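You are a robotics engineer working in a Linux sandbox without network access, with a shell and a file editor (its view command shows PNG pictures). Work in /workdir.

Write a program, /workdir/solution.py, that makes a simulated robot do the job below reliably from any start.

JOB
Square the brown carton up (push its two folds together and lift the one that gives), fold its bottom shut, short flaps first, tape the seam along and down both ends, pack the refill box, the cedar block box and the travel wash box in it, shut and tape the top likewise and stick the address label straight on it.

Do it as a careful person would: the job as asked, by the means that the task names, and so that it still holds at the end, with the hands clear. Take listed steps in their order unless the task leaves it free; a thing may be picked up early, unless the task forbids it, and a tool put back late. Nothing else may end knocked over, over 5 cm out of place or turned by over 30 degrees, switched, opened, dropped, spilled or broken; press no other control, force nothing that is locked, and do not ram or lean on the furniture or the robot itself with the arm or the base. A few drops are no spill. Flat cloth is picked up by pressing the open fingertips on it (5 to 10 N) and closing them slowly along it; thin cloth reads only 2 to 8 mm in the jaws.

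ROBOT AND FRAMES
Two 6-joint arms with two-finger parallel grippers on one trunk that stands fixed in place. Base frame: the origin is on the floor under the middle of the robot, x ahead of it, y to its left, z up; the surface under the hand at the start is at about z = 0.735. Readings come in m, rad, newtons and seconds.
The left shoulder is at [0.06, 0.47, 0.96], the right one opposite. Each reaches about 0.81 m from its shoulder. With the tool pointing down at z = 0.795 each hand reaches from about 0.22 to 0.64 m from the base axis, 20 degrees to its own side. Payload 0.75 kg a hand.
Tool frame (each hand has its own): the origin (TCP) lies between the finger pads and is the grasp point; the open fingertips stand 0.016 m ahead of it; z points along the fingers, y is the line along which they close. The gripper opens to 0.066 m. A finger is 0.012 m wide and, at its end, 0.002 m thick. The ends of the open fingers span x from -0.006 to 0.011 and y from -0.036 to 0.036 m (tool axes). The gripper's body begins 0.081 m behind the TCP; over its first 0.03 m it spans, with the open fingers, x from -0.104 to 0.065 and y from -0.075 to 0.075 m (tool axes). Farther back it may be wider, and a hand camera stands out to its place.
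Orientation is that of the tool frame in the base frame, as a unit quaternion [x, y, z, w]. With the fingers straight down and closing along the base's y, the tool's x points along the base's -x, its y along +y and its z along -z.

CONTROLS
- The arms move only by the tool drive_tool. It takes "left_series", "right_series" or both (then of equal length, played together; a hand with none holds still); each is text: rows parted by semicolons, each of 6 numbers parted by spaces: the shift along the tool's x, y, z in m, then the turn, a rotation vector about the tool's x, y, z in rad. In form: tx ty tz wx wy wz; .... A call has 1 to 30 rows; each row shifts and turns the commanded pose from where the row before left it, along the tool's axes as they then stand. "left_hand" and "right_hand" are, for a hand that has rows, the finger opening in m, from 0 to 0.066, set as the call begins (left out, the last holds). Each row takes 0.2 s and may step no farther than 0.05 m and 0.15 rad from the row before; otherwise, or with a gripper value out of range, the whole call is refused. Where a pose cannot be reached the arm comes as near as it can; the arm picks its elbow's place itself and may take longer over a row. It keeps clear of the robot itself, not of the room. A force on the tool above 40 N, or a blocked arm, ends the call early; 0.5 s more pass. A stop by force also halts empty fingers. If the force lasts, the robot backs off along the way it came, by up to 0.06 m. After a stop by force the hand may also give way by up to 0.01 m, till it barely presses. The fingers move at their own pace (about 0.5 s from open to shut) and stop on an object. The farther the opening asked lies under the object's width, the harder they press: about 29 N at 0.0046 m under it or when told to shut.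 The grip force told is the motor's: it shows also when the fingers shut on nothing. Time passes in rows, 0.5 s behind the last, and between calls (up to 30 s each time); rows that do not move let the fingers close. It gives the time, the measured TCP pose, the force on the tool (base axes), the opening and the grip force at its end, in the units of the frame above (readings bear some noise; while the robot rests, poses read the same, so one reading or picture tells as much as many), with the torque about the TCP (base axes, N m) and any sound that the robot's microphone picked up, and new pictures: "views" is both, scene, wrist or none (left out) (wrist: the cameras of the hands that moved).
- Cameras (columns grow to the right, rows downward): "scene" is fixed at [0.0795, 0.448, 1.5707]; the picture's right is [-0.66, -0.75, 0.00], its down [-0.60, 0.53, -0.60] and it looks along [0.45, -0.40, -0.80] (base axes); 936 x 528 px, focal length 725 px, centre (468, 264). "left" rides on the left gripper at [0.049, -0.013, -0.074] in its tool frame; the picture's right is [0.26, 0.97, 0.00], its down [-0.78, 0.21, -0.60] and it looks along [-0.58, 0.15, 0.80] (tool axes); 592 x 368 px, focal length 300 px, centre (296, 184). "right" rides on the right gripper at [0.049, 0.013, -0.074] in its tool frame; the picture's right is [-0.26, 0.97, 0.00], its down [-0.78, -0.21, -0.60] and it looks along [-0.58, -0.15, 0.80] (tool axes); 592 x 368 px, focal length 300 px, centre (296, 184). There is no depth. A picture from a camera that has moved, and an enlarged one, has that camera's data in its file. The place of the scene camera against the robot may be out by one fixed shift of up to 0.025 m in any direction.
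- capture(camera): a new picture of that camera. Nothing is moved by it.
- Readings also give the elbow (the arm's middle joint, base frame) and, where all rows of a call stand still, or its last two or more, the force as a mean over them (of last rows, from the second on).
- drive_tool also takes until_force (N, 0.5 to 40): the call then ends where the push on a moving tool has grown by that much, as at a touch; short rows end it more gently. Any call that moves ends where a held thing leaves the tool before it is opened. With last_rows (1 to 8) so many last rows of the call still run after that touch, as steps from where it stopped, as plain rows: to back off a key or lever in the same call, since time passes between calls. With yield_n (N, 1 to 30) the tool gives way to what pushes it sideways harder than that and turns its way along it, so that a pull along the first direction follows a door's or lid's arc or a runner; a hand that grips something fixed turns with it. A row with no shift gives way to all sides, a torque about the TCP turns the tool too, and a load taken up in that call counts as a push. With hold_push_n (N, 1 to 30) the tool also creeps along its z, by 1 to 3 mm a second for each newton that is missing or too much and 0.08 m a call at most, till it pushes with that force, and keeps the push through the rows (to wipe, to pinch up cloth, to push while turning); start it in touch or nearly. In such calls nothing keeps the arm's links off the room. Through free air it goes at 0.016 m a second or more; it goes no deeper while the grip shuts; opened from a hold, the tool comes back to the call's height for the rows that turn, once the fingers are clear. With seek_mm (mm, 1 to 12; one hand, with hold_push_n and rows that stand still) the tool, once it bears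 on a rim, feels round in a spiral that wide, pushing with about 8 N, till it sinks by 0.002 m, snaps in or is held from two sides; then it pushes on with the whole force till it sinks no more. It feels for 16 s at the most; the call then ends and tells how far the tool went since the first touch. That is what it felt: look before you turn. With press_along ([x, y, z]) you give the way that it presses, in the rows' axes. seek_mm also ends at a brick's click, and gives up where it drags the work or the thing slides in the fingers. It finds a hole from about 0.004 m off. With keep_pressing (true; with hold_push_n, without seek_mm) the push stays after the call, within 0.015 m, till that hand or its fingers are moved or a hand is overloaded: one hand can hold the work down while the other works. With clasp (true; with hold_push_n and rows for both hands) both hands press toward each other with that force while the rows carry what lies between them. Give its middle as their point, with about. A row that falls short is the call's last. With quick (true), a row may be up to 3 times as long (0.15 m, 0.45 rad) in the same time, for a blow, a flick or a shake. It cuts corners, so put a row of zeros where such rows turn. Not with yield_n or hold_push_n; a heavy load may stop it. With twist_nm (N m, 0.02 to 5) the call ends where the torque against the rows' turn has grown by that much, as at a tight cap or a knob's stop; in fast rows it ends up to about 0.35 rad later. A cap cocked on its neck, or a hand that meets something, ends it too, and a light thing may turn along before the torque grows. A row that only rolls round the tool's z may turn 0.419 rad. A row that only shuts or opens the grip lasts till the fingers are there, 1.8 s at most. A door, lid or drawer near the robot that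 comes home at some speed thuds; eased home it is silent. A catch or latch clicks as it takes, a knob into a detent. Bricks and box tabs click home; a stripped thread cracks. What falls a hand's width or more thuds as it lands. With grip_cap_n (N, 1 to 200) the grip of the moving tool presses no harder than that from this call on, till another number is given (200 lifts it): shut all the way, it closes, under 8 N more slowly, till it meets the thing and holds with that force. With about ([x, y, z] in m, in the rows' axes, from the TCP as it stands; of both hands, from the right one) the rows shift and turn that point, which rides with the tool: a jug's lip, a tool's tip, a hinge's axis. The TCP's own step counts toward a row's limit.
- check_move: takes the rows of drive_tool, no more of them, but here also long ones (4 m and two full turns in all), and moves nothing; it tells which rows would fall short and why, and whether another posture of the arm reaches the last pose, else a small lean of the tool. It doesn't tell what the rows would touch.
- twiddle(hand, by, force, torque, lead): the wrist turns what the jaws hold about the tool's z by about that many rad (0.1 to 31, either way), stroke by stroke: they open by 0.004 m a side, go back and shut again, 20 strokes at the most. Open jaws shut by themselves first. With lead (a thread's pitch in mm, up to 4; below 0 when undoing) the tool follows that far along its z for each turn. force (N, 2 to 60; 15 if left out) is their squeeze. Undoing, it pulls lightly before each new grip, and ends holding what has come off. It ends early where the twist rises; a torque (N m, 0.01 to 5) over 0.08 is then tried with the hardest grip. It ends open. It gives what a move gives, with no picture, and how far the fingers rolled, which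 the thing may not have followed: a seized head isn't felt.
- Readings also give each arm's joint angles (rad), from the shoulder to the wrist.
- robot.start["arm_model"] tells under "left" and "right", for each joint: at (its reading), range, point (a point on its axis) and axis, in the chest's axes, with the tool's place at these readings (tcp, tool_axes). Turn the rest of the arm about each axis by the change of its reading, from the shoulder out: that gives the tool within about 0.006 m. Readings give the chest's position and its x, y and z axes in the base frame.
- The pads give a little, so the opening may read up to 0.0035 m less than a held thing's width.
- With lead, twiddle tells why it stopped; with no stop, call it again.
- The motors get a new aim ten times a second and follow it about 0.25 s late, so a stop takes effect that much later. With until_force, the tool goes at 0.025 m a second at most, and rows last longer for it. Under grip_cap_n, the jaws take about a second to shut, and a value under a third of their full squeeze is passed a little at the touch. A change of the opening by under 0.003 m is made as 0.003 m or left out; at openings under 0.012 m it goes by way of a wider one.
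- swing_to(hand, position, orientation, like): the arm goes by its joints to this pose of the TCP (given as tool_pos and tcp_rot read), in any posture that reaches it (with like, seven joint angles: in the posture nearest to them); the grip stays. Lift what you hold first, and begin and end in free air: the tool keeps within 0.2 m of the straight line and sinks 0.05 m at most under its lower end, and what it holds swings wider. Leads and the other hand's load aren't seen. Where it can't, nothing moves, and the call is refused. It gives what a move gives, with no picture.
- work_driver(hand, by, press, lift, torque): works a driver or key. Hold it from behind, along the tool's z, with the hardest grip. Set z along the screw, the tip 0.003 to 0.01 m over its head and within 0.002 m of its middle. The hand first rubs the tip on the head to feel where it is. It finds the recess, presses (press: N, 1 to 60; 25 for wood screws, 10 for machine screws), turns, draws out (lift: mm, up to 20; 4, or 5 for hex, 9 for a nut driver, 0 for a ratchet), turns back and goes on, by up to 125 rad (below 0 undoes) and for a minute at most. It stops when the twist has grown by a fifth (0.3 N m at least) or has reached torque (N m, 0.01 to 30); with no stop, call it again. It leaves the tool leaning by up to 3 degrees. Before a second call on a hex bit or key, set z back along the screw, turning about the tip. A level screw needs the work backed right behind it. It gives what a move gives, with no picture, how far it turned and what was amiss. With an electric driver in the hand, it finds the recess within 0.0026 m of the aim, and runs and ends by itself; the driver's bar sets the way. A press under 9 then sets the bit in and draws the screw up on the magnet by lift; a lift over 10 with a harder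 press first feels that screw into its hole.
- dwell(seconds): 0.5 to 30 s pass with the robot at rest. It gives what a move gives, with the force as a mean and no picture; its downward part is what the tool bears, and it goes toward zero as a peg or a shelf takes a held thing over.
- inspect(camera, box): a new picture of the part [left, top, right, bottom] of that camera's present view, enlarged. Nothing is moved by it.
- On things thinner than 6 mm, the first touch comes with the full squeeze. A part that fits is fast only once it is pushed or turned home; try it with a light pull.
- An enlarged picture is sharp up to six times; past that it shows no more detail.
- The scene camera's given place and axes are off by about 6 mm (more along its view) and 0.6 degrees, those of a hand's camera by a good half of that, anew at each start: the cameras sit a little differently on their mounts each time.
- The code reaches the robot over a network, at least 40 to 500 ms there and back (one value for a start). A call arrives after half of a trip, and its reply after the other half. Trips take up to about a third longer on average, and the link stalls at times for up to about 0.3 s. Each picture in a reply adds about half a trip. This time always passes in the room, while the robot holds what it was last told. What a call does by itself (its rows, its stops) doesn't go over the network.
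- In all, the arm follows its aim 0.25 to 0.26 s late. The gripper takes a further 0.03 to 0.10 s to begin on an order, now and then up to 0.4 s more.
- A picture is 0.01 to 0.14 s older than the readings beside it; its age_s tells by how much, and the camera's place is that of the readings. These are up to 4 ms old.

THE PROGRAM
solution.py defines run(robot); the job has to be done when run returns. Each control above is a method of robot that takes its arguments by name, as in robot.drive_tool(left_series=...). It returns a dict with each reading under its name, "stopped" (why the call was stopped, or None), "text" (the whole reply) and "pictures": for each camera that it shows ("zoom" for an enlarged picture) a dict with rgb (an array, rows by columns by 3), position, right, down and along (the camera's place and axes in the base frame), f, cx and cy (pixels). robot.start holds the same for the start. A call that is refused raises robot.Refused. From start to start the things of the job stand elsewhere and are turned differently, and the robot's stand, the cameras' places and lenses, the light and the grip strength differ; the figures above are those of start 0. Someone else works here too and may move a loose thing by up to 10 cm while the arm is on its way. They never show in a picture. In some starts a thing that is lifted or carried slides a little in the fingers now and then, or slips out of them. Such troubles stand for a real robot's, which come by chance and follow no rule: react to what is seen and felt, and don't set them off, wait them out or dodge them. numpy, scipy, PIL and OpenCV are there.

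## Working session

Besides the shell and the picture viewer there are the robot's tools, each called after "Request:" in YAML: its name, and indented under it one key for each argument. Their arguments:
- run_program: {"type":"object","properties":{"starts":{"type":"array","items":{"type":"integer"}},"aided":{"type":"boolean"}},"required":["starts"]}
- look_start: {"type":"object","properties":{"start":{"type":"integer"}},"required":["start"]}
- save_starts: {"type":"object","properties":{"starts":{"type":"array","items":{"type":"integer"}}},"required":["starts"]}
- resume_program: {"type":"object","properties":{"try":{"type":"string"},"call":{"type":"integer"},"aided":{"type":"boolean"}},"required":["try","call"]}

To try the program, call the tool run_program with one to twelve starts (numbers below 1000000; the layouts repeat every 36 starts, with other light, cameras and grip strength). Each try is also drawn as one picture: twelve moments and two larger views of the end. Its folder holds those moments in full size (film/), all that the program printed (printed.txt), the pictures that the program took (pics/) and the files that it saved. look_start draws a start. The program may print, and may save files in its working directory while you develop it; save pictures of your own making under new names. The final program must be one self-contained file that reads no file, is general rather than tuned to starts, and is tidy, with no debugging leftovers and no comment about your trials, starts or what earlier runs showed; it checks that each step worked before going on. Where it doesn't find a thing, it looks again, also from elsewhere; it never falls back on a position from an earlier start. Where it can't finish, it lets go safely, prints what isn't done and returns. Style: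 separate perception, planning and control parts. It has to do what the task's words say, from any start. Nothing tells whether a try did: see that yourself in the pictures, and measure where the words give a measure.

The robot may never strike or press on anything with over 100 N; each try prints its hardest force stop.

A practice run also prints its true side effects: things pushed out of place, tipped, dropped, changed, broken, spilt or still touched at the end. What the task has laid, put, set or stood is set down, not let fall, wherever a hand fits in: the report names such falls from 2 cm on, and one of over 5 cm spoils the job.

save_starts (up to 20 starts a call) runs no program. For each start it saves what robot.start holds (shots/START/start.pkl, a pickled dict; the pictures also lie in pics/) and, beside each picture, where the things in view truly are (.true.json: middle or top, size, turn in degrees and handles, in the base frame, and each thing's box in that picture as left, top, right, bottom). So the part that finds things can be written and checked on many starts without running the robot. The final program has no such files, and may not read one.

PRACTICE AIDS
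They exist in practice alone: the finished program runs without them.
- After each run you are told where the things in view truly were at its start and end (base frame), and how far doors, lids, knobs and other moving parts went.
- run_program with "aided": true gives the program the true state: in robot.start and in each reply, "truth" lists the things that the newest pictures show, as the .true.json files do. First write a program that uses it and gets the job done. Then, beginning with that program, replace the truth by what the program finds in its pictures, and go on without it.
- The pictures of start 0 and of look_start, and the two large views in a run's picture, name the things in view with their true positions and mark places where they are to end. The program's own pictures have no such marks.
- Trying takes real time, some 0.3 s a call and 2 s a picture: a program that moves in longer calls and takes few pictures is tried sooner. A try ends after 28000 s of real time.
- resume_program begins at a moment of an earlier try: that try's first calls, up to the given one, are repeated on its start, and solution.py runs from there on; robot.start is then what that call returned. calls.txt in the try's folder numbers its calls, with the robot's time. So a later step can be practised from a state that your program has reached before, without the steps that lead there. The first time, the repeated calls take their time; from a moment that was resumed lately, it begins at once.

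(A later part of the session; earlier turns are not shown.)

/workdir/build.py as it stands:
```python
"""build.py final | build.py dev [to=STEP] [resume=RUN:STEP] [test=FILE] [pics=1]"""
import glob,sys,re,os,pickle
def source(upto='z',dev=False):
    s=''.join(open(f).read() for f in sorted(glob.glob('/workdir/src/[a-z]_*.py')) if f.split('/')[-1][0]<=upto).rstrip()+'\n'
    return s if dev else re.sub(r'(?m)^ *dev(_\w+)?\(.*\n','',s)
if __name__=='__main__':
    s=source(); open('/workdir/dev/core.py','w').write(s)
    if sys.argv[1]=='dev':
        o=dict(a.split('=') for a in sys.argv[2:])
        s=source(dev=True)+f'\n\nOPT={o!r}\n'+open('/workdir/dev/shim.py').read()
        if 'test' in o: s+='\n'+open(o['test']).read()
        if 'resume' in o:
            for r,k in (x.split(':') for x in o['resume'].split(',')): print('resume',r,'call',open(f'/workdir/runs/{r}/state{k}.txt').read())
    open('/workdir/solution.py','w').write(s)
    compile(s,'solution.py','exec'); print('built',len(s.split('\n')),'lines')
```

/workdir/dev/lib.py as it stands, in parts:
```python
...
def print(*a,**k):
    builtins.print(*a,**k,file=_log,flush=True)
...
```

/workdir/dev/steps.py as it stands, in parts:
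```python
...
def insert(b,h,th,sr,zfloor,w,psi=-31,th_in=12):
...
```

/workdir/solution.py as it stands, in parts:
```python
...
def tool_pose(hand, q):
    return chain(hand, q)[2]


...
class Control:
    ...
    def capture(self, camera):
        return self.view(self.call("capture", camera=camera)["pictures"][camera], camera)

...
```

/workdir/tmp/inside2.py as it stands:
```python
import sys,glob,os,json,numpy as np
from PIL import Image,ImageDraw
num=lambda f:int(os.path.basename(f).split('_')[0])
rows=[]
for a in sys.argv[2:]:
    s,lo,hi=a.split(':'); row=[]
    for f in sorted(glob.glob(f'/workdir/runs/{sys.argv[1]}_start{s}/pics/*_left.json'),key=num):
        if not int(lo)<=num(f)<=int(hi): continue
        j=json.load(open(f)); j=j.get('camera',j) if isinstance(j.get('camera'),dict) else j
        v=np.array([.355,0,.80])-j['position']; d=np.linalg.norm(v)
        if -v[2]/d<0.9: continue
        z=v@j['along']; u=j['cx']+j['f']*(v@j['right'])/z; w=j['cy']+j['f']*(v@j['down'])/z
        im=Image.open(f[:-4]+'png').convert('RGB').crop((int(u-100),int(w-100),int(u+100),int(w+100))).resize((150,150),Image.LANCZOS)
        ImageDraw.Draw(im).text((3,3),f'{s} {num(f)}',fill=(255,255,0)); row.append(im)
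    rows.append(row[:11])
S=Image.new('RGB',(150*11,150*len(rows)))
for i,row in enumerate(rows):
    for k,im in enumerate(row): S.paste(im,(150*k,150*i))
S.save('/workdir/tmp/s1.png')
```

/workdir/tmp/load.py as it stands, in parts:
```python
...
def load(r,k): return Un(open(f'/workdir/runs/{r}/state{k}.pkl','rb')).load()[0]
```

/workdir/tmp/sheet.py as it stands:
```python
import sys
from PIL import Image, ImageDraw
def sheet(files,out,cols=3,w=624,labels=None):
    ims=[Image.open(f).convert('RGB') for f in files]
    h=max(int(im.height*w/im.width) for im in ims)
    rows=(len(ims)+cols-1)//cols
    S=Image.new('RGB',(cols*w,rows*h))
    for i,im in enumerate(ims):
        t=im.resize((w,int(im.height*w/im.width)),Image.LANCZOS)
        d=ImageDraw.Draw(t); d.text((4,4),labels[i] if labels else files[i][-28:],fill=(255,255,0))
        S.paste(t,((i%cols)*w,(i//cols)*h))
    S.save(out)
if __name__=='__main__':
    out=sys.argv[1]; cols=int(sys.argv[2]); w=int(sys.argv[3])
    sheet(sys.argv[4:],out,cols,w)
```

View /workdir/tmp/v_ends.png

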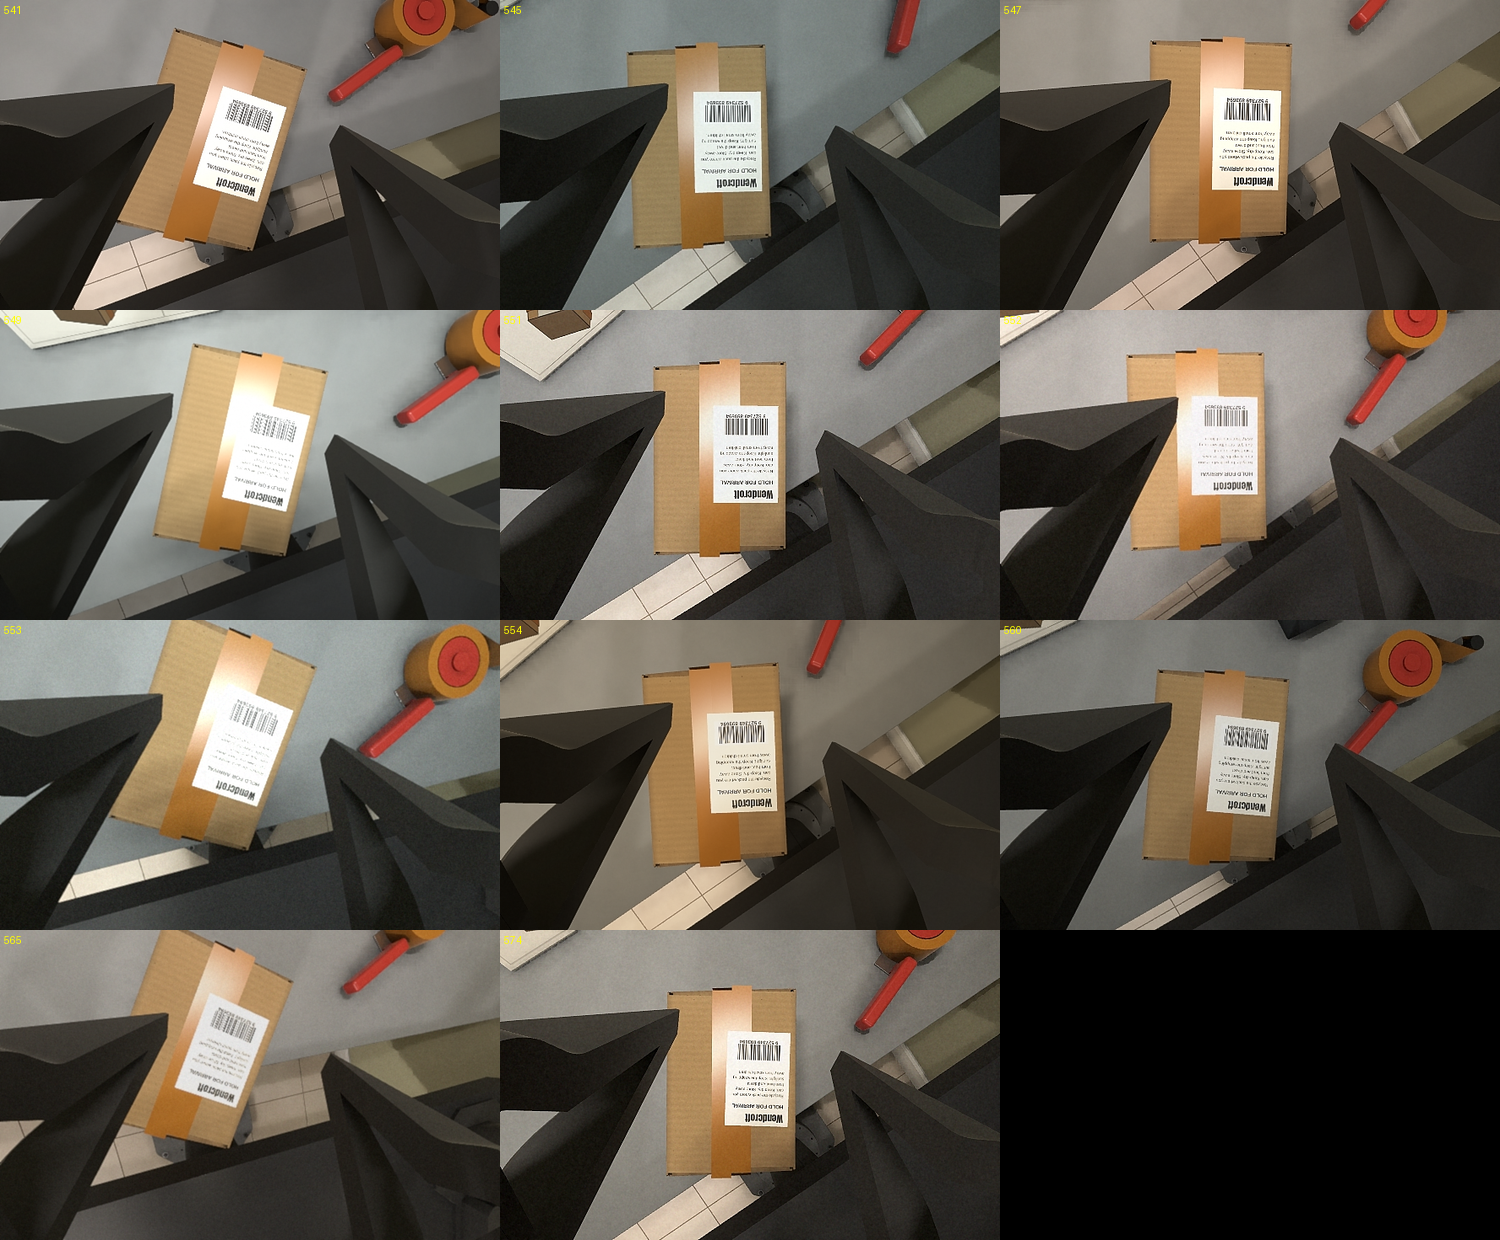

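View /workdir/tmp/v_seams.png

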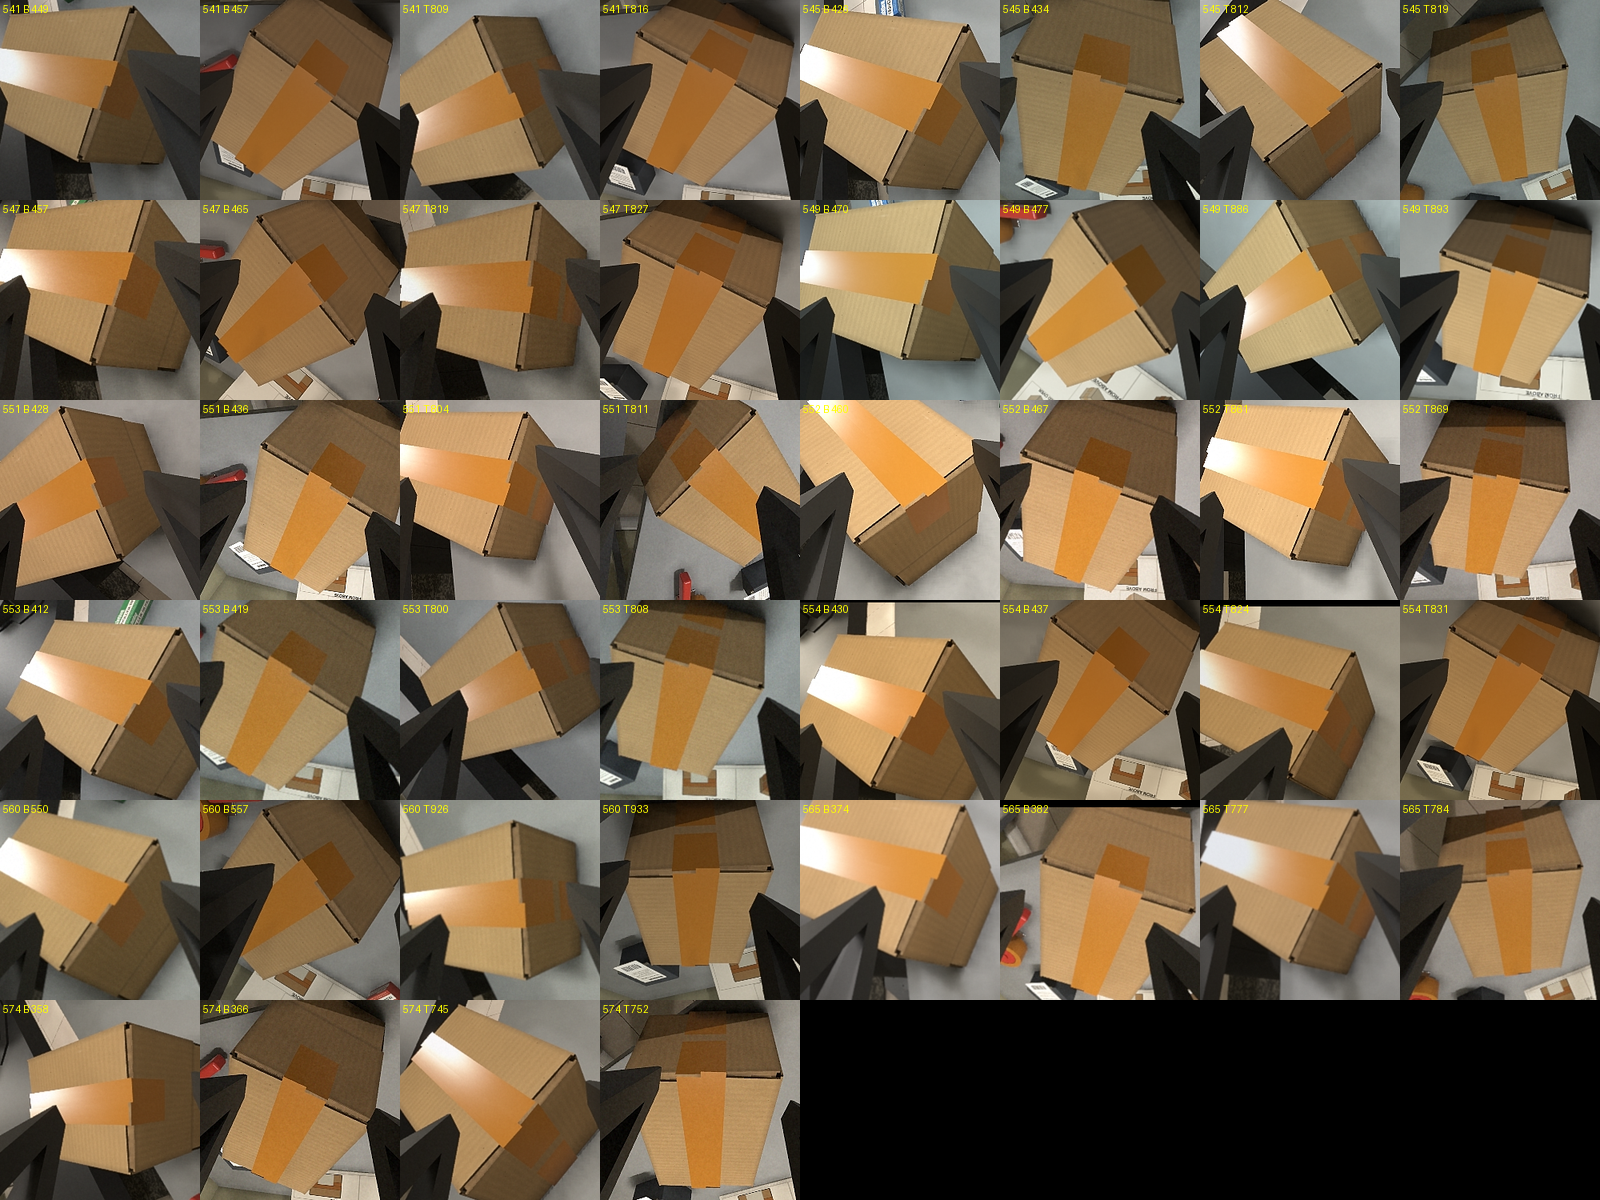

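View /workdir/tmp/v_inside.png

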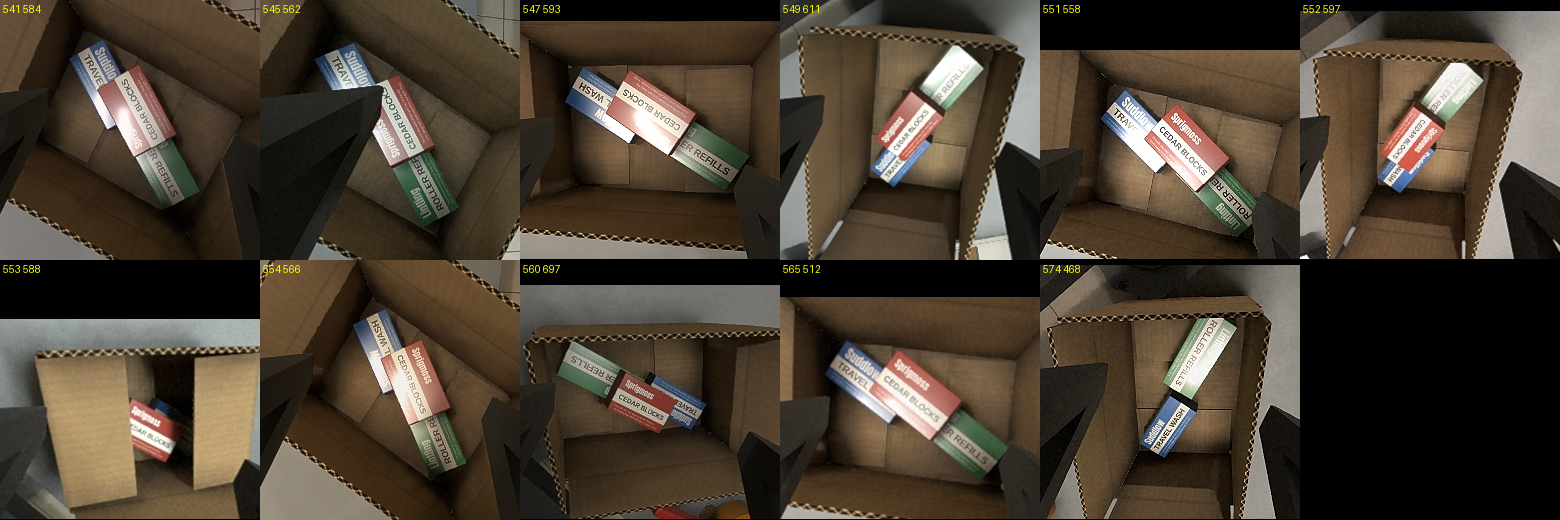

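View /workdir/runs/111_start546/film.png

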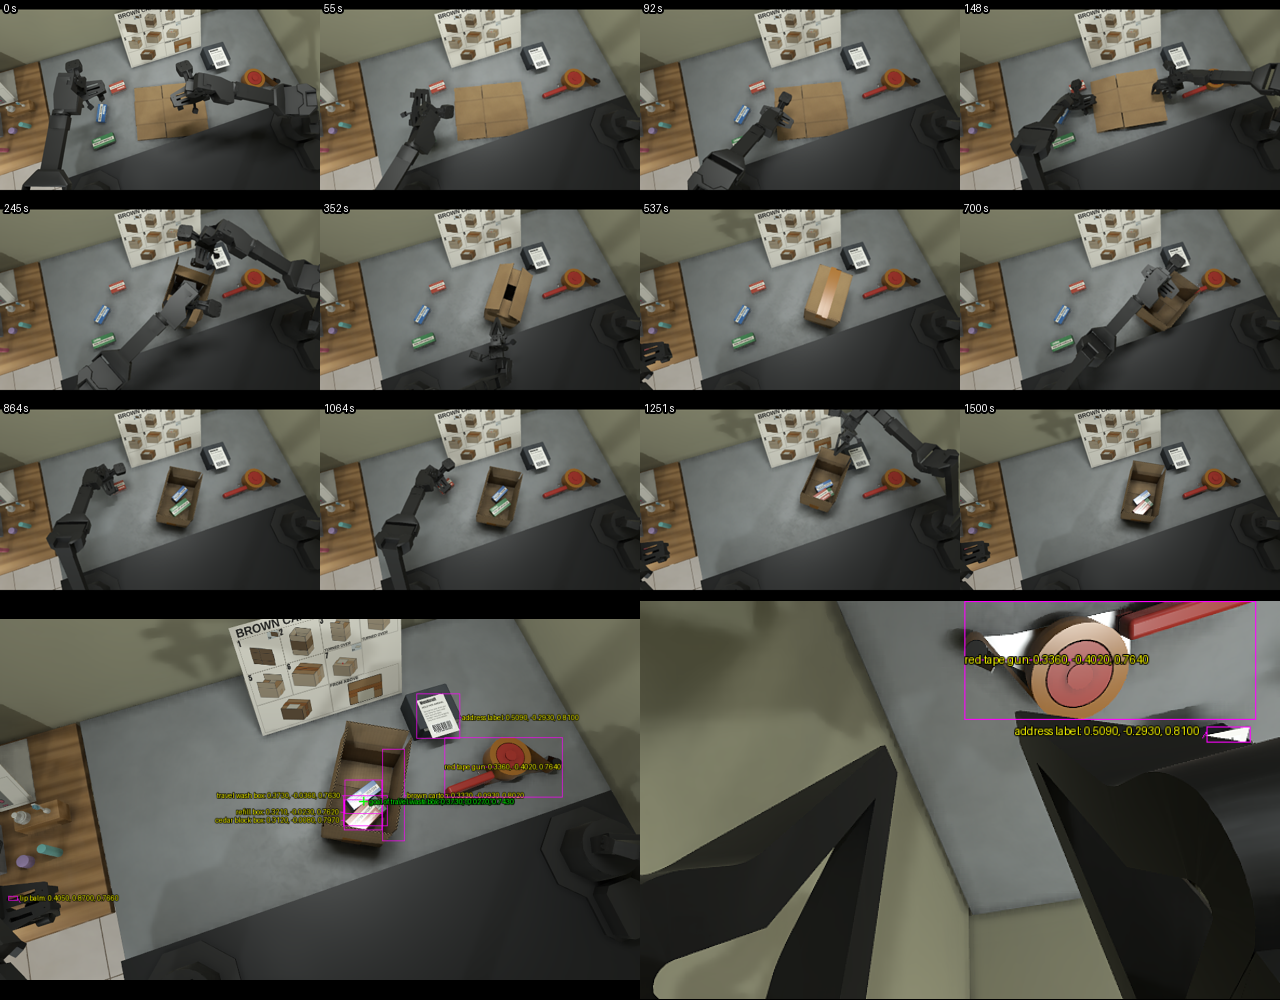

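```bash
cd /workdir && python3 tmp/inside2.py 111 553:500:580 574:465:520; cp tmp/s1.png tmp/v2.png; awk '$2>590 && $2<790 {printf "%s:%s:%s  ", $1,$2,substr($4,1,2)}' runs/111_start546/calls.txt; echo; ls runs/111_start546/pics | grep png | awk -F_ '$1>=380' | tr '\n' ' '; sed -n '/^class Filling/,/def take_label/p' src/g_steps.py
```

```text
373:590.1:dr  374:591.2:dr  375:592.4:dr  376:594.1:dr  377:595.8:dr  378:598.9:dr  379:601.9:dr  380:605.2:dr  381:606.9:dr  382:608.6:dr  383:609.8:dr  384:612.4:dr  385:616.7:dr  386:619.4:dr  387:621.0:dr  388:621.2:ca  389:628.0:dr  390:628.8:dr  391:629.0:ca  392:630.0:dr  393:630.9:dr  394:631.8:dr  395:633.0:dr  396:633.9:dr  397:634.7:dr  398:638.2:dr  399:639.7:dr  400:643.8:dr  401:645.5:dr  402:646.8:dr  403:647.7:dr  404:649.4:dr  405:650.6:dr  406:652.1:dr  407:653.2:dr  408:656.3:dr  409:657.2:sw  410:661.6:dr  411:662.5:sw  412:663.3:dr  413:664.2:dr  414:666.0:dr  415:667.9:dr  416:669.3:dr  417:669.5:ca  418:672.3:dr  419:673.1:dr  420:673.3:ca  421:678.4:dr  422:679.2:dr  423:680.1:sw  424:682.8:dr  425:684.5:dr  426:684.6:ca  427:687.7:dr  428:689.9:dr  429:690.7:dr  430:690.8:ca  431:693.3:dr  432:699.0:dr  433:699.8:dr  434:700.0:ca  435:702.0:dr  436:703.4:dr  437:703.6:ca  438:706.4:dr  439:707.2:dr  440:707.4:ca  441:708.6:dr  442:709.5:dr  443:710.3:dr  444:711.8:dr  445:713.4:dr  446:718.3:dr  447:719.1:dr  448:719.9:dr  449:721.6:dr  450:722.8:dr  451:724.4:dr  452:725.9:dr  453:726.0:ca  454:729.7:dr  455:730.6:dr  456:730.7:ca  457:731.8:dr  458:732.6:dr  459:733.5:dr  460:734.7:dr  461:735.6:dr  462:736.5:dr  463:739.7:dr  464:741.1:dr  465:745.7:dr  466:747.4:dr  467:748.2:dr  468:749.1:dr  469:750.7:dr  470:752.0:dr  471:753.7:dr  472:755.3:dr  473:756.8:dr  474:758.3:dr  475:762.7:dr  476:764.3:dr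  477:765.1:dr  478:765.4:ca  479:770.2:dr  480:771.1:dr  481:771.2:ca  482:775.5:dr  483:776.4:dr  484:776.5:ca  485:777.9:dr  486:778.7:dr  487:780.2:dr  488:782.0:dr  489:783.9:dr  490:785.5:dr  491:786.8:dr  492:788.6:dr  
383_left.png 386_left.png 389_left.png 392_left.png 395_left.png 403_right.png 406_right.png 409_right.png 433_left.png 436_left.png 464_left.png 467_left.png 473_right.png 477_left.png 482_left.png 485_left.png 488_left.png 501_left.png 504_left.png 527_left.png 530_left.png 533_left.png 544_left.png 547_left.png 569_left.png 572_left.png 575_left.png 588_left.png 591_left.png 608_right.png 613_left.png 617_left.png 620_left.png 623_left.png 628_left.png 632_left.png 635_left.png 638_left.png 642_left.png 659_right.png 663_left.png 667_left.png 670_left.png 674_left.png 679_left.png 684_left.png 687_left.png 690_left.png 693_left.png 716_left.png 719_left.png 722_left.png 733_left.png 737_left.png 743_right.png 763_right.png 767_left.png 771_left.png 784_left.png 787_left.png 790_left.png 793_left.png 799_right.png 802_right.png 805_right.png 826_right.png 830_left.png 835_left.png 848_left.png 851_left.png 854_left.png 857_left.png 862_right.png 866_right.png 869_right.png 886_right.png 890_left.png 894_left.png 905_left.png 908_left.png 914_right.png 933_right.png 937_left.png 941_left.png 952_left.png 955_left.png 962_right.png 965_right.png 968_right.png class Filling(Handling, Folding):
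    def pack(self):
        for name in PACKING:
            for _ in range(6):
                if name in self.packed:
                    break
                self.centre_carton()
                hold = self.layout.packing_hold(name)
                if hold is None:
                    self.move_box(name)
                elif self.take_box(name, "left", *hold):
                    self.put_in(name)
            if name not in self.packed:
                raise Failed(f"the {name} could not be packed")

    def put_in(self, name):
        """Lowers the held box into the carton, with the hand along its diagonal, and checks that it is there."""
        control, arm, site = self.control, self.arms["left"], self.site()
        grasp, rail, upon = PACKING[name]
        lean, along = max(grasp.lean, 12), max(rail, -0.02)
        floor = 0.008 + max([0] + [2 * self.world.things[other].height + 0.002 for other in upon])

        def tips_over(height, lean=grasp.lean, along=rail):
            return site.inside(31, lean, along, floor + height + 0.107 * np.cos(np.radians(lean)))

        control.travel("left", site.inside(40, 12, -0.02, 0.385))
        control.move("left", site.inside(40, 12, -0.02, 0.24))
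        control.settle("left")
        control.move("left", site.inside(40, 12, -0.02, 0.197), speed=0.01)
        dev("rail", site.local(arm.pose.p) - site.local(arm.aim.p), arm.felt[2], arm.opening)
        control.move("left", site.inside(31, lean, along, 0.197), turning=0.06)
        if self.packed_anyhow:
            control.lower_onto("left", tips_over(0.012))
        else:
            control.move("left", tips_over(0.04, lean, along), speed=0.01)
            control.move("left", tips_over(0.03), speed=0.01, turning=0.06)
            control.move("left", tips_over(0.012), speed=0.005)
        dev("floor", site.local(arm.pose.p) - site.local(arm.aim.p), arm.felt[2], arm.opening, truth=True)
        arm.carry(None)
        control.grip("left", arm.opening + 0.013, 3)
        control.move("left", [shifted(arm.aim, 0.038 * Z), site.inside(31, lean, along, 0.2),
                              site.inside(31, lean, along, 0.36)], speed=0.015, hold=1)
        self.expect_flaps((0, 0), 0)
        self.eyes.locate("carton", "left")
        if not self.is_packed(name):
            self.world.lose(name, site.centre)
            if self.eyes.search(name):
                raise Failed(f"the {name} lies beside the carton")
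            self.world.stop_seeking(name)
        self.packed.add(name)

    def is_packed(self, name):
        """Tells whether a box shows in the open carton; from straight above, glare may hide its colour."""
        for tilt in (0, 18, -18):
            site = self.site()
            view = self.eyes.look("left", site.area((-0.09, 0.09), (-0.05, 0.05)) + 0.1 * Z, distance=0.26,
                                  side=swing(Z, -site.along, tilt))
            self.eyes.examine(view, ["carton"], may_have_moved=False)
            dev("packed", name, [self.world.seen_inside(view, other) for other in PACKING], box_truth(name, site))
            if self.world.seen_inside(view, name) > 0.06:
                return True
        return False


class Labelling(Workbench):
    def take_label(self, hold):
```

View /workdir/tmp/v2.png

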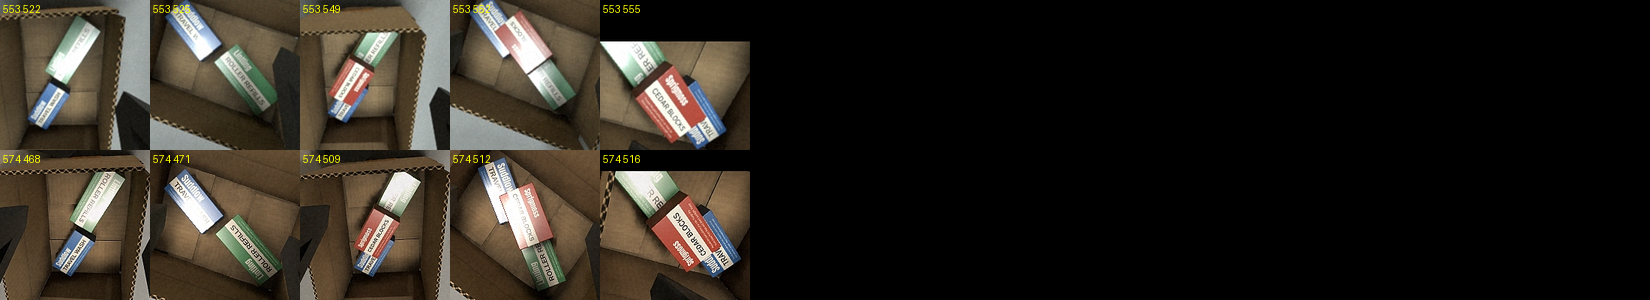

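```bash
cd /workdir; python3 tmp/sheet.py tmp/s1.png 4 400 runs/111_start546/pics/{409_right,433_left,436_left,464_left,467_left,473_right,477_left,482_left,485_left,488_left,501_left,504_left,527_left,530_left,533_left,544_left}.png; ls runs/111_start546/film; cat runs/111_start546/pics/433_left.json | head -30
```

```text
00_0s.png
01_55s.png
02_92s.png
03_148s.png
04_245s.png
05_352s.png
06_537s.png
07_700s.png
08_864s.png
09_1064s.png
10_1251s.png
11_1500s.png
{"position": [0.5307, 0.1711, 1.1302], "right": [-0.7517, -0.1545, 0.6412], "down": [-0.3295, 0.9301, -0.162], "along": [-0.5714, -0.333, -0.7501], "f": 299.6, "cx": 296.0, "cy": 184.0, "age_s": 0.122}
```

View /workdir/tmp/s1.png

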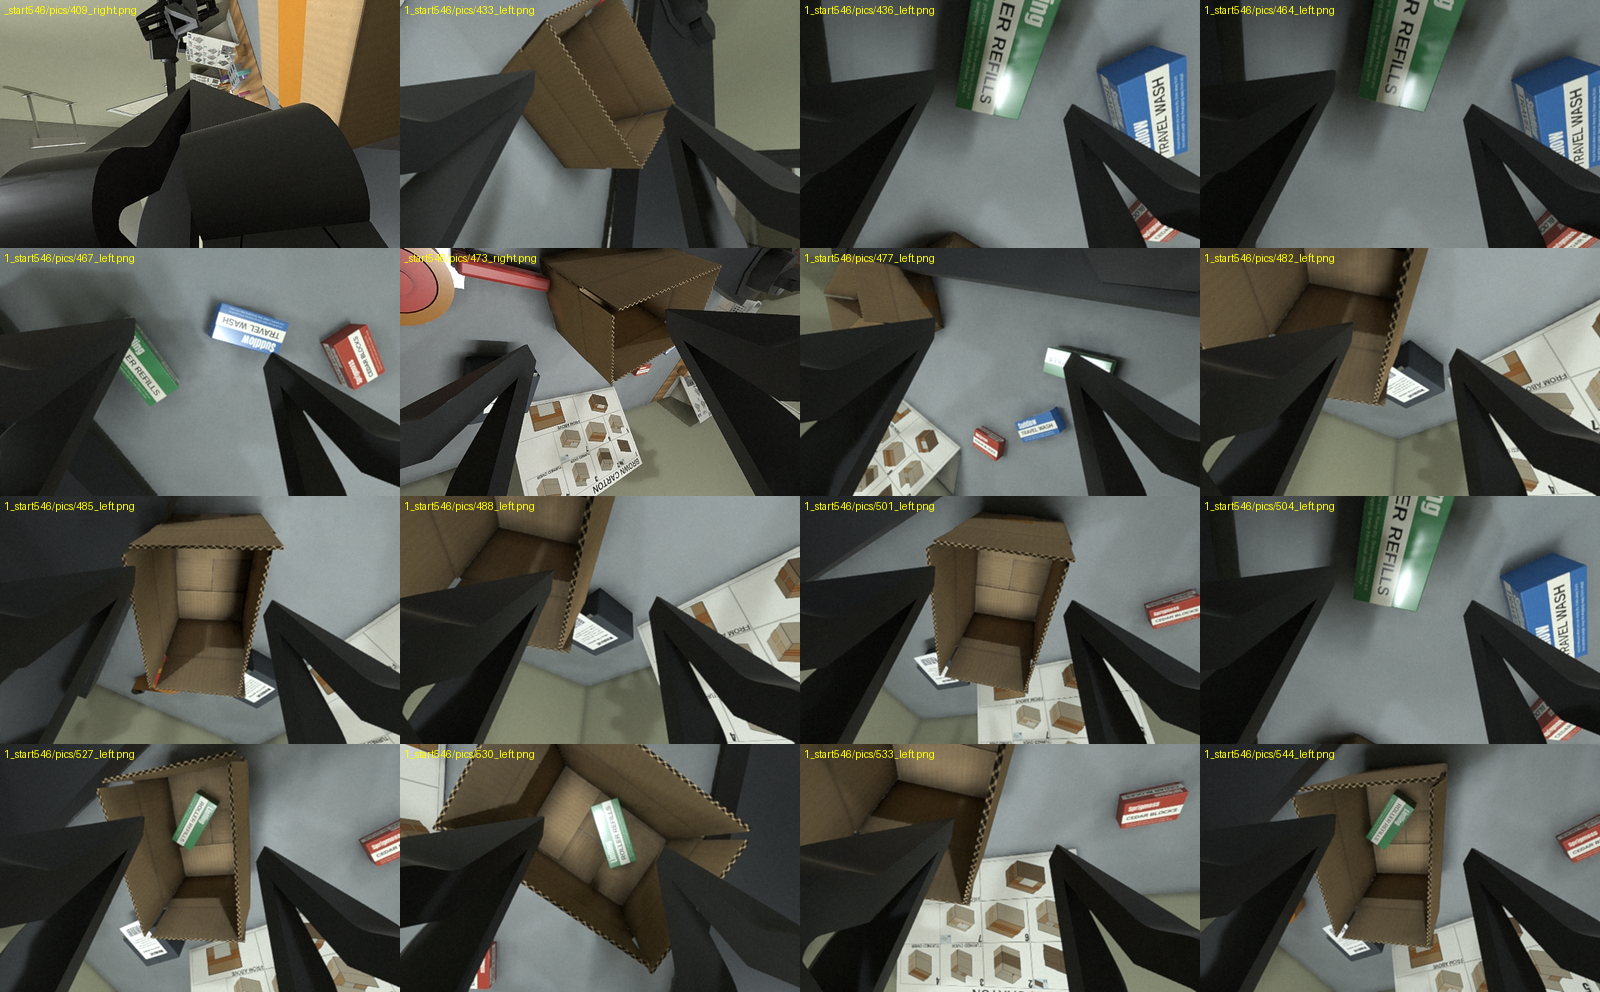

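```bash
cd /workdir && python3 build.py dev to=9
```

```text
built 3224 lines
```

Request:
run_program:
  starts: [546]
  aided: true

```text
start 546: the program ran to its end; ended at 843 s after 558 calls; force stops 0; side effects: none; picture: runs/112_start546/film.png
truly, at the start (base frame, m): brown carton middle [0.354, 0.109, 0.737], turned -103.0 degrees; refill box middle [0.293, 0.401, 0.755], turned -87.0 degrees; brown carton inside top [0.296, 0.123, 0.813], turned -103.0 degrees; cedar block box middle [0.543, 0.263, 0.75], turned 95.0 degrees; travel wash box middle [0.43, 0.377, 0.752], turned 159.0 degrees; address label middle [0.509, -0.293, 0.81], turned -91.0 degrees; brown carton back wall middle [0.319, -0.037, 0.746], turned to 178.0 degrees (shut 90.0, open 0.0); brown carton back bottom flap middle [0.218, -0.013, 0.746], turned to 0.0 degrees (shut 90.0, open 0.0); brown carton back top flap middle [0.42, -0.06, 0.746], turned to 0.0 degrees (shut 90.0, open 0.0); brown carton front bottom flap middle [0.252, 0.133, 0.737], turned to 0.0 degrees (shut 90.0, open 0.0); brown carton left wall middle [0.362, 0.144, 0.743], turned to 2.0 degrees (shut 90.0, open 0.0); brown carton left bottom flap middle [0.264, 0.166, 0.743], turned to 0.0 degrees (shut 90.0, open 0.0); brown carton front top flap middle [0.455, 0.086, 0.737], turned to 0.0 degrees (shut 90.0, open 0.0); brown carton left top flap middle [0.459, 0.121, 0.743], turned to 0.0 degrees (shut 90.0, open 0.0)
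truly, at the end (base frame, m): brown carton middle [0.308, -0.072, 0.802], turned 143.0 degrees; cedar block box middle [0.344, -0.018, 0.795], turned 112.0 degrees; travel wash box middle [0.382, -0.061, 0.76], turned 113.0 degrees; address label middle [0.509, -0.293, 0.81], turned -91.0 degrees; brown carton back top flap middle [0.396, 0.054, 0.906], turned to 0.7 degrees (shut 90.0, open 0.0); brown carton right top flap middle [0.294, 0.037, 0.862], turned to 92.5 degrees (shut 90.0, open 0.0); brown carton front top flap middle [0.308, -0.072, 0.906], turned to -1.3 degrees (shut 90.0, open 0.0); brown carton left top flap middle [0.41, -0.054, 0.862], turned to 93.7 degrees (shut 90.0, open 0.0); brown carton right wall middle [0.263, 0.059, 0.802], turned to 87.5 degrees (shut 90.0, open 0.0); brown carton back wall middle [0.396, 0.055, 0.802], turned to 92.5 degrees (shut 90.0, open 0.0); brown carton left wall middle [0.441, -0.076, 0.802], turned to 87.5 degrees (shut 90.0, open 0.0); brown carton back bottom flap middle [0.373, 0.024, 0.737], turned to 90.3 degrees (shut 90.0, open 0.0); red tape gun middle [0.335, -0.399, 0.764], turned -88.0 degrees; brown carton front bottom flap middle [0.331, -0.041, 0.737], turned to 90.3 degrees (shut 90.0, open 0.0); brown carton left bottom flap middle [0.41, -0.054, 0.741], turned to 90.0 degrees (shut 90.0, open 0.0)
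truly, parts that move: brown carton back wall turns from 90 (shut) to 0 (open) degrees: 178 at the start, 45 to 178 on the way, 92.5 at the end; brown carton back bottom flap turns from 90 (shut) to 0 (open) degrees: 0 at the start, -10.3 to 90.5 on the way, 90.3 at the end; brown carton back top flap turns from 90 (shut) to 0 (open) degrees: 0 at the start, -1.5 to 2 on the way, 0.7 at the end; brown carton front bottom flap turns from 90 (shut) to 0 (open) degrees: 0 at the start, -4 to 90.4 on the way, 90.3 at the end; brown carton left wall turns from 90 (shut) to 0 (open) degrees: 2 at the start, 2 to 135 on the way, 87.5 at the end; brown carton left bottom flap turns from 90 (shut) to 0 (open) degrees: 0 at the start, 0 to 159.5 on the way, 90 at the end; brown carton front top flap turns from 90 (shut) to 0 (open) degrees: 0 at the start, -6.1 to 2.3 on the way, -1.3 at the end; brown carton left top flap turns from 90 (shut) to 0 (open) degrees: 0 at the start, 0 to 158.8 on the way, 93.7 at the end
ALL DONE
```

```bash
cd /workdir; sed -n '/=== 6/,/=== 9/p' runs/112_start546/log.txt | grep -v "in reach" | cut -c1-190; grep -h " rail \| floor " runs/09[29]_*/log.txt runs/10[19]_*/log.txt | awk '{gsub(/[\[\]]/,""); print $2, $5}' | python3 -c "
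import sys,numpy as np
d={}
for l in sys.stdin:
    k,v=l.split(); d.setdefault(k,[]).append(float(v))
for k,v in d.items(): print(k,len(v),np.percentile(v,[0,5,50,95,99,100]))"
```

```text
=== 6 tape the bottom done: call 380 t 567 cpu 7
383   see l car? 0.43
386   see l car 0.78(0 2 1) [87 90 91 90 91]
389   see l car? 0.36
395   see r none ['carton']
398   see r car 0.88(1 2 0) [87 90 91 90 91]
401   see r none ['carton']
406 hold 0 0 10 0.0 0.0 0.0 
412 clasp [-0.7 78.9 117.8] [1.0 -78.6 118.4] C[0.29, -0.103, 0.876] y-37 t90 bbf=90 btf=1 fbf=90 lbf=94 lw=88 rbf=95
415 turn 158.7 C[0.311, -0.103, 0.945] y-36 t90 bbf=90 btf=1 fbf=90 lbf=93 lw=88
417 turn 158.5 C[0.317, -0.09, 0.922] y141 t89 bbf=90 btf=1 fbf=90 lw=88 rbf=95
419 turn 157.2 C[0.311, -0.067, 0.911] y146 t90 bbf=90 btf=1 fbf=90 lbf=91 lw=88 rbf=95
422 down C[0.316, -0.064, 0.802] y145 t90 bbf=90 btf=1 fbf=90 lbf=91 lw=88 rbf=94
428   see l car 0.97(-1 3 1) [92  0  0  0  0]
=== 7 turn the carton upright done: call 428 t 644 cpu 2
431   see l ref 0.96(-5 3 0)
436 box refill box -5 0 -25.0 0 45.0 10.6 [-0.9 1.2 -1.9] 
442 rail [1.8 -0.6 4.4] 1.3 45.0 
447 floor [2.7 0.1 5.3] 1 45.0 C[0.314, -0.068, 0.802] y145 t90 bbf=90 btf=1 fbf=90 lbf=91 lw=88 rbf=94
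452   see l car 0.85(0 2 1) [93  0  0  1  0]
455   see l car 0.81(0 2 1) [93  0  0  1  0]
456 packed refill box 0.578 0.0 0.0 [-46.0 15.9 27.0] yaw -31 tilt 0 
459   see l tra 1.00(-5 4 1)
465 box travel wash box 22 0 8.0 0 43.2 11.5 [-0.3 -0.3 1.2] 
471 rail [1.0 -0.2 3.1] 0.9 43.2 
476 floor [1.3 1.5 3.8] 0.6 43.2 C[0.314, -0.068, 0.802] y145 t90 bbf=90 btf=1 fbf=90 lbf=90 lw=88 rbf=90
481   see l car 0.72(-0 2 1) [93  0  0  0  1]
484   see l car 0.86(-0 2 1) [92  0  0  1  1]
485 packed travel wash box 0.561 159.2 0.0 [57.7 -25.8 25.0] yaw -30 tilt 0 
488   see l ced 0.98(-4 6 -0)
492 box cedar block box 15 0 0 0 49.4 13 [1.2 -0.1 0.1] 
498 rail [2.0 0.4 0.8] 1.1 49.4 
503 floor [3.8 1.1 5.5] 5.2 49.4 C[0.314, -0.068, 0.802] y145 t90 bbf=90 btf=1 fbf=90 lbf=90 lw=88 rbf=90
508   see l car 0.86(1 2 0) [93 -1  0  1  0]
511   see l car 0.85(1 2 0) [93 -1  0  1  0]
512 packed cedar block box 170.8 272.7 72.0 [-0.2 -14.7 60.0] yaw -31 tilt 4 
=== 8 pack the three boxes done: call 512 t 779 cpu 4
515   see l car?*** 0.55
518   see l car 0.83(0 2 1) [93 -1  0  1  0]
521   see l car?*** 0.49
526   see r car 0.94(-0 1 1) [93 -1  0  1  0]
533 short 20 [1.0 -0.6 -0.8] [3.6 -5.0 -2.9] 
535 short 50 [-0.1 1.2 0.7] [2.7 -4.3 -1.7] C[0.312, -0.069, 0.802] y145 t90 bbf=90 btf=1 fbf=90 ftf=-1 lbf=90 ltf=47 lw=88 rbf=90 rtf=48
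536 short 90 [0.7 1.4 0.7] [-0.6 -0.4 2.4] 
537 short 110 [0.4 1.2 0.3] [-2.4 6.2 5.0] 
539 short 122 [3.1 -0.6 9.1] [-4.0 7.0 9.2] C[0.312, -0.07, 0.802] y145 t90 bbf=90 btf=1 fbf=90 ftf=-6 lbf=90 ltf=107 lw=88 rbf=90 rtf=108
542   see l car 0.83(-1 5 2) [93  0 60  0 60]
543   see r car 1.00(-1 1 1) [92  0 60  0 60]
548 astride [0.6 -1.2 4.9] [0.5 2.8 5.3] C[0.309, -0.072, 0.802] y144 t90 bbf=90 btf=1 fbf=90 ftf=-1 lbf=90 ltf=127 lw=88 rtf=126
551 squeeze 16.6 3.1 16.1 4.3 C[0.309, -0.072, 0.802] y143 t90 bbf=90 btf=1 fbf=90 ftf=-1 lbf=90 ltf=159 lw=88 rbf=90 rtf=157
554 creased C[0.308, -0.072, 0.802] y143 t90 bbf=90 btf=1 fbf=90 ftf=-1 lbf=90 ltf=94 lw=88 rtf=92
558   see l car 0.83(-1 2 1) [93 -1 91  0 91]
=== 9 fold the top's short flaps done: call 558 t 843 cpu 4
rail 114 [-2.7   -1.6    0.7    3.4    4.187  4.4  ]
floor 114 [-1.5   -0.5    2.2    5.75  15.757 18.5  ]
```

```bash
cd /workdir && cat > tmp/t_peek.py <<'E'

def run(robot):
    np.set_printoptions(precision=4, suppress=True, linewidth=200)
    s = robot.start
    print(s["text"][:700])
    r = robot.capture(camera="scene"); robot.capture(camera="left")
    robot.inspect(camera="scene", box=[400, 120, 760, 400])
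    for t in r["truth"]:
        if t["name"] in ("brown carton", "refill box") or "top flap" in t["name"] or "back wall" in t["name"]:
            print({k: t[k] for k in ("name", "centre", "yaw", "tilt", "now") if k in t})
E
python3 build.py final >/dev/null; cat tmp/t_peek.py >> solution.py; python3 - <<'E'
import pickle,sys,numpy as np
sys.path.insert(0,'/workdir/dev'); import core
np.set_printoptions(precision=4,suppress=True,linewidth=200)
for m in pickle.load(open('/workdir/runs/112_start546/motion.pkl','rb')):
    if 437<=m[0]<=447: t=core.tool_pose(m[1],m[6]); print(m[0],t.p,core.Rotation.from_matrix(t.R).as_quat(),m[6],m[8])
E
```

```text
437 [0.2947 0.3721 0.8269] [ 0.6858  0.7268  0.033  -0.016 ] [ 0.4521  0.0233  2.4344 -0.113   0.6979 -0.9735] [-0.2 -0.9 -3.7]
438 [ 0.3399 -0.0154  1.0311] [ 0.6039  0.7889 -0.066   0.093 ] [ 1.0284  0.6128  0.7757  0.0544  1.531  -0.2745] [-2.7  7.5 -3. ]
439 [ 0.3385 -0.0142  0.8842] [ 0.604   0.7891 -0.065   0.091 ] [ 1.0296  0.6442  1.2149  0.0614  1.0656 -0.301 ] [0.6 0.1 1.1]
440 [ 0.3396 -0.0125  0.8836] [ 0.6042  0.7893 -0.064   0.089 ] [ 1.0262  0.6445  1.2156  0.0617  1.0691 -0.3044] [ 2.1 -4.3 -2.8]
441 [ 0.341  -0.0134  0.8905] [ 0.6041  0.7882 -0.066   0.097 ] [ 1.0256  0.6316  1.2172  0.0597  1.0641 -0.3053] [ 3.  -5.4 -2.1]
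442 [ 0.342  -0.0149  0.8511] [ 0.6029  0.7889 -0.066   0.099 ] [ 1.0261  0.6834  1.2626  0.0613  0.9632 -0.3081] [-0.8 -0.1  1.3]
443 [ 0.3447 -0.0125  0.8481] [ 0.5409  0.8329 -0.061   0.1   ] [ 1.03    0.6846  1.2705  0.0267  0.9528 -0.135 ] [ 2.1 -3.  -1.5]
444 [ 0.3457 -0.0136  0.8078] [ 0.5392  0.8334 -0.061   0.105 ] [ 1.0312  0.7463  1.3036  0.0223  0.8488 -0.13  ] [ 0.4 -0.1  0.1]
445 [0.3337 0.0111 0.7975] [ 0.542  0.84   0.018 -0.018] [ 1.039   0.8605  1.0986 -0.017   1.2309 -0.101 ] [-3.2  7.3  1.9]
446 [0.3335 0.0114 0.7787] [ 0.542  0.84   0.018 -0.018] [ 1.039   0.8901  1.1085 -0.0172  1.1914 -0.1003] [0.4 0.1 1. ]
```

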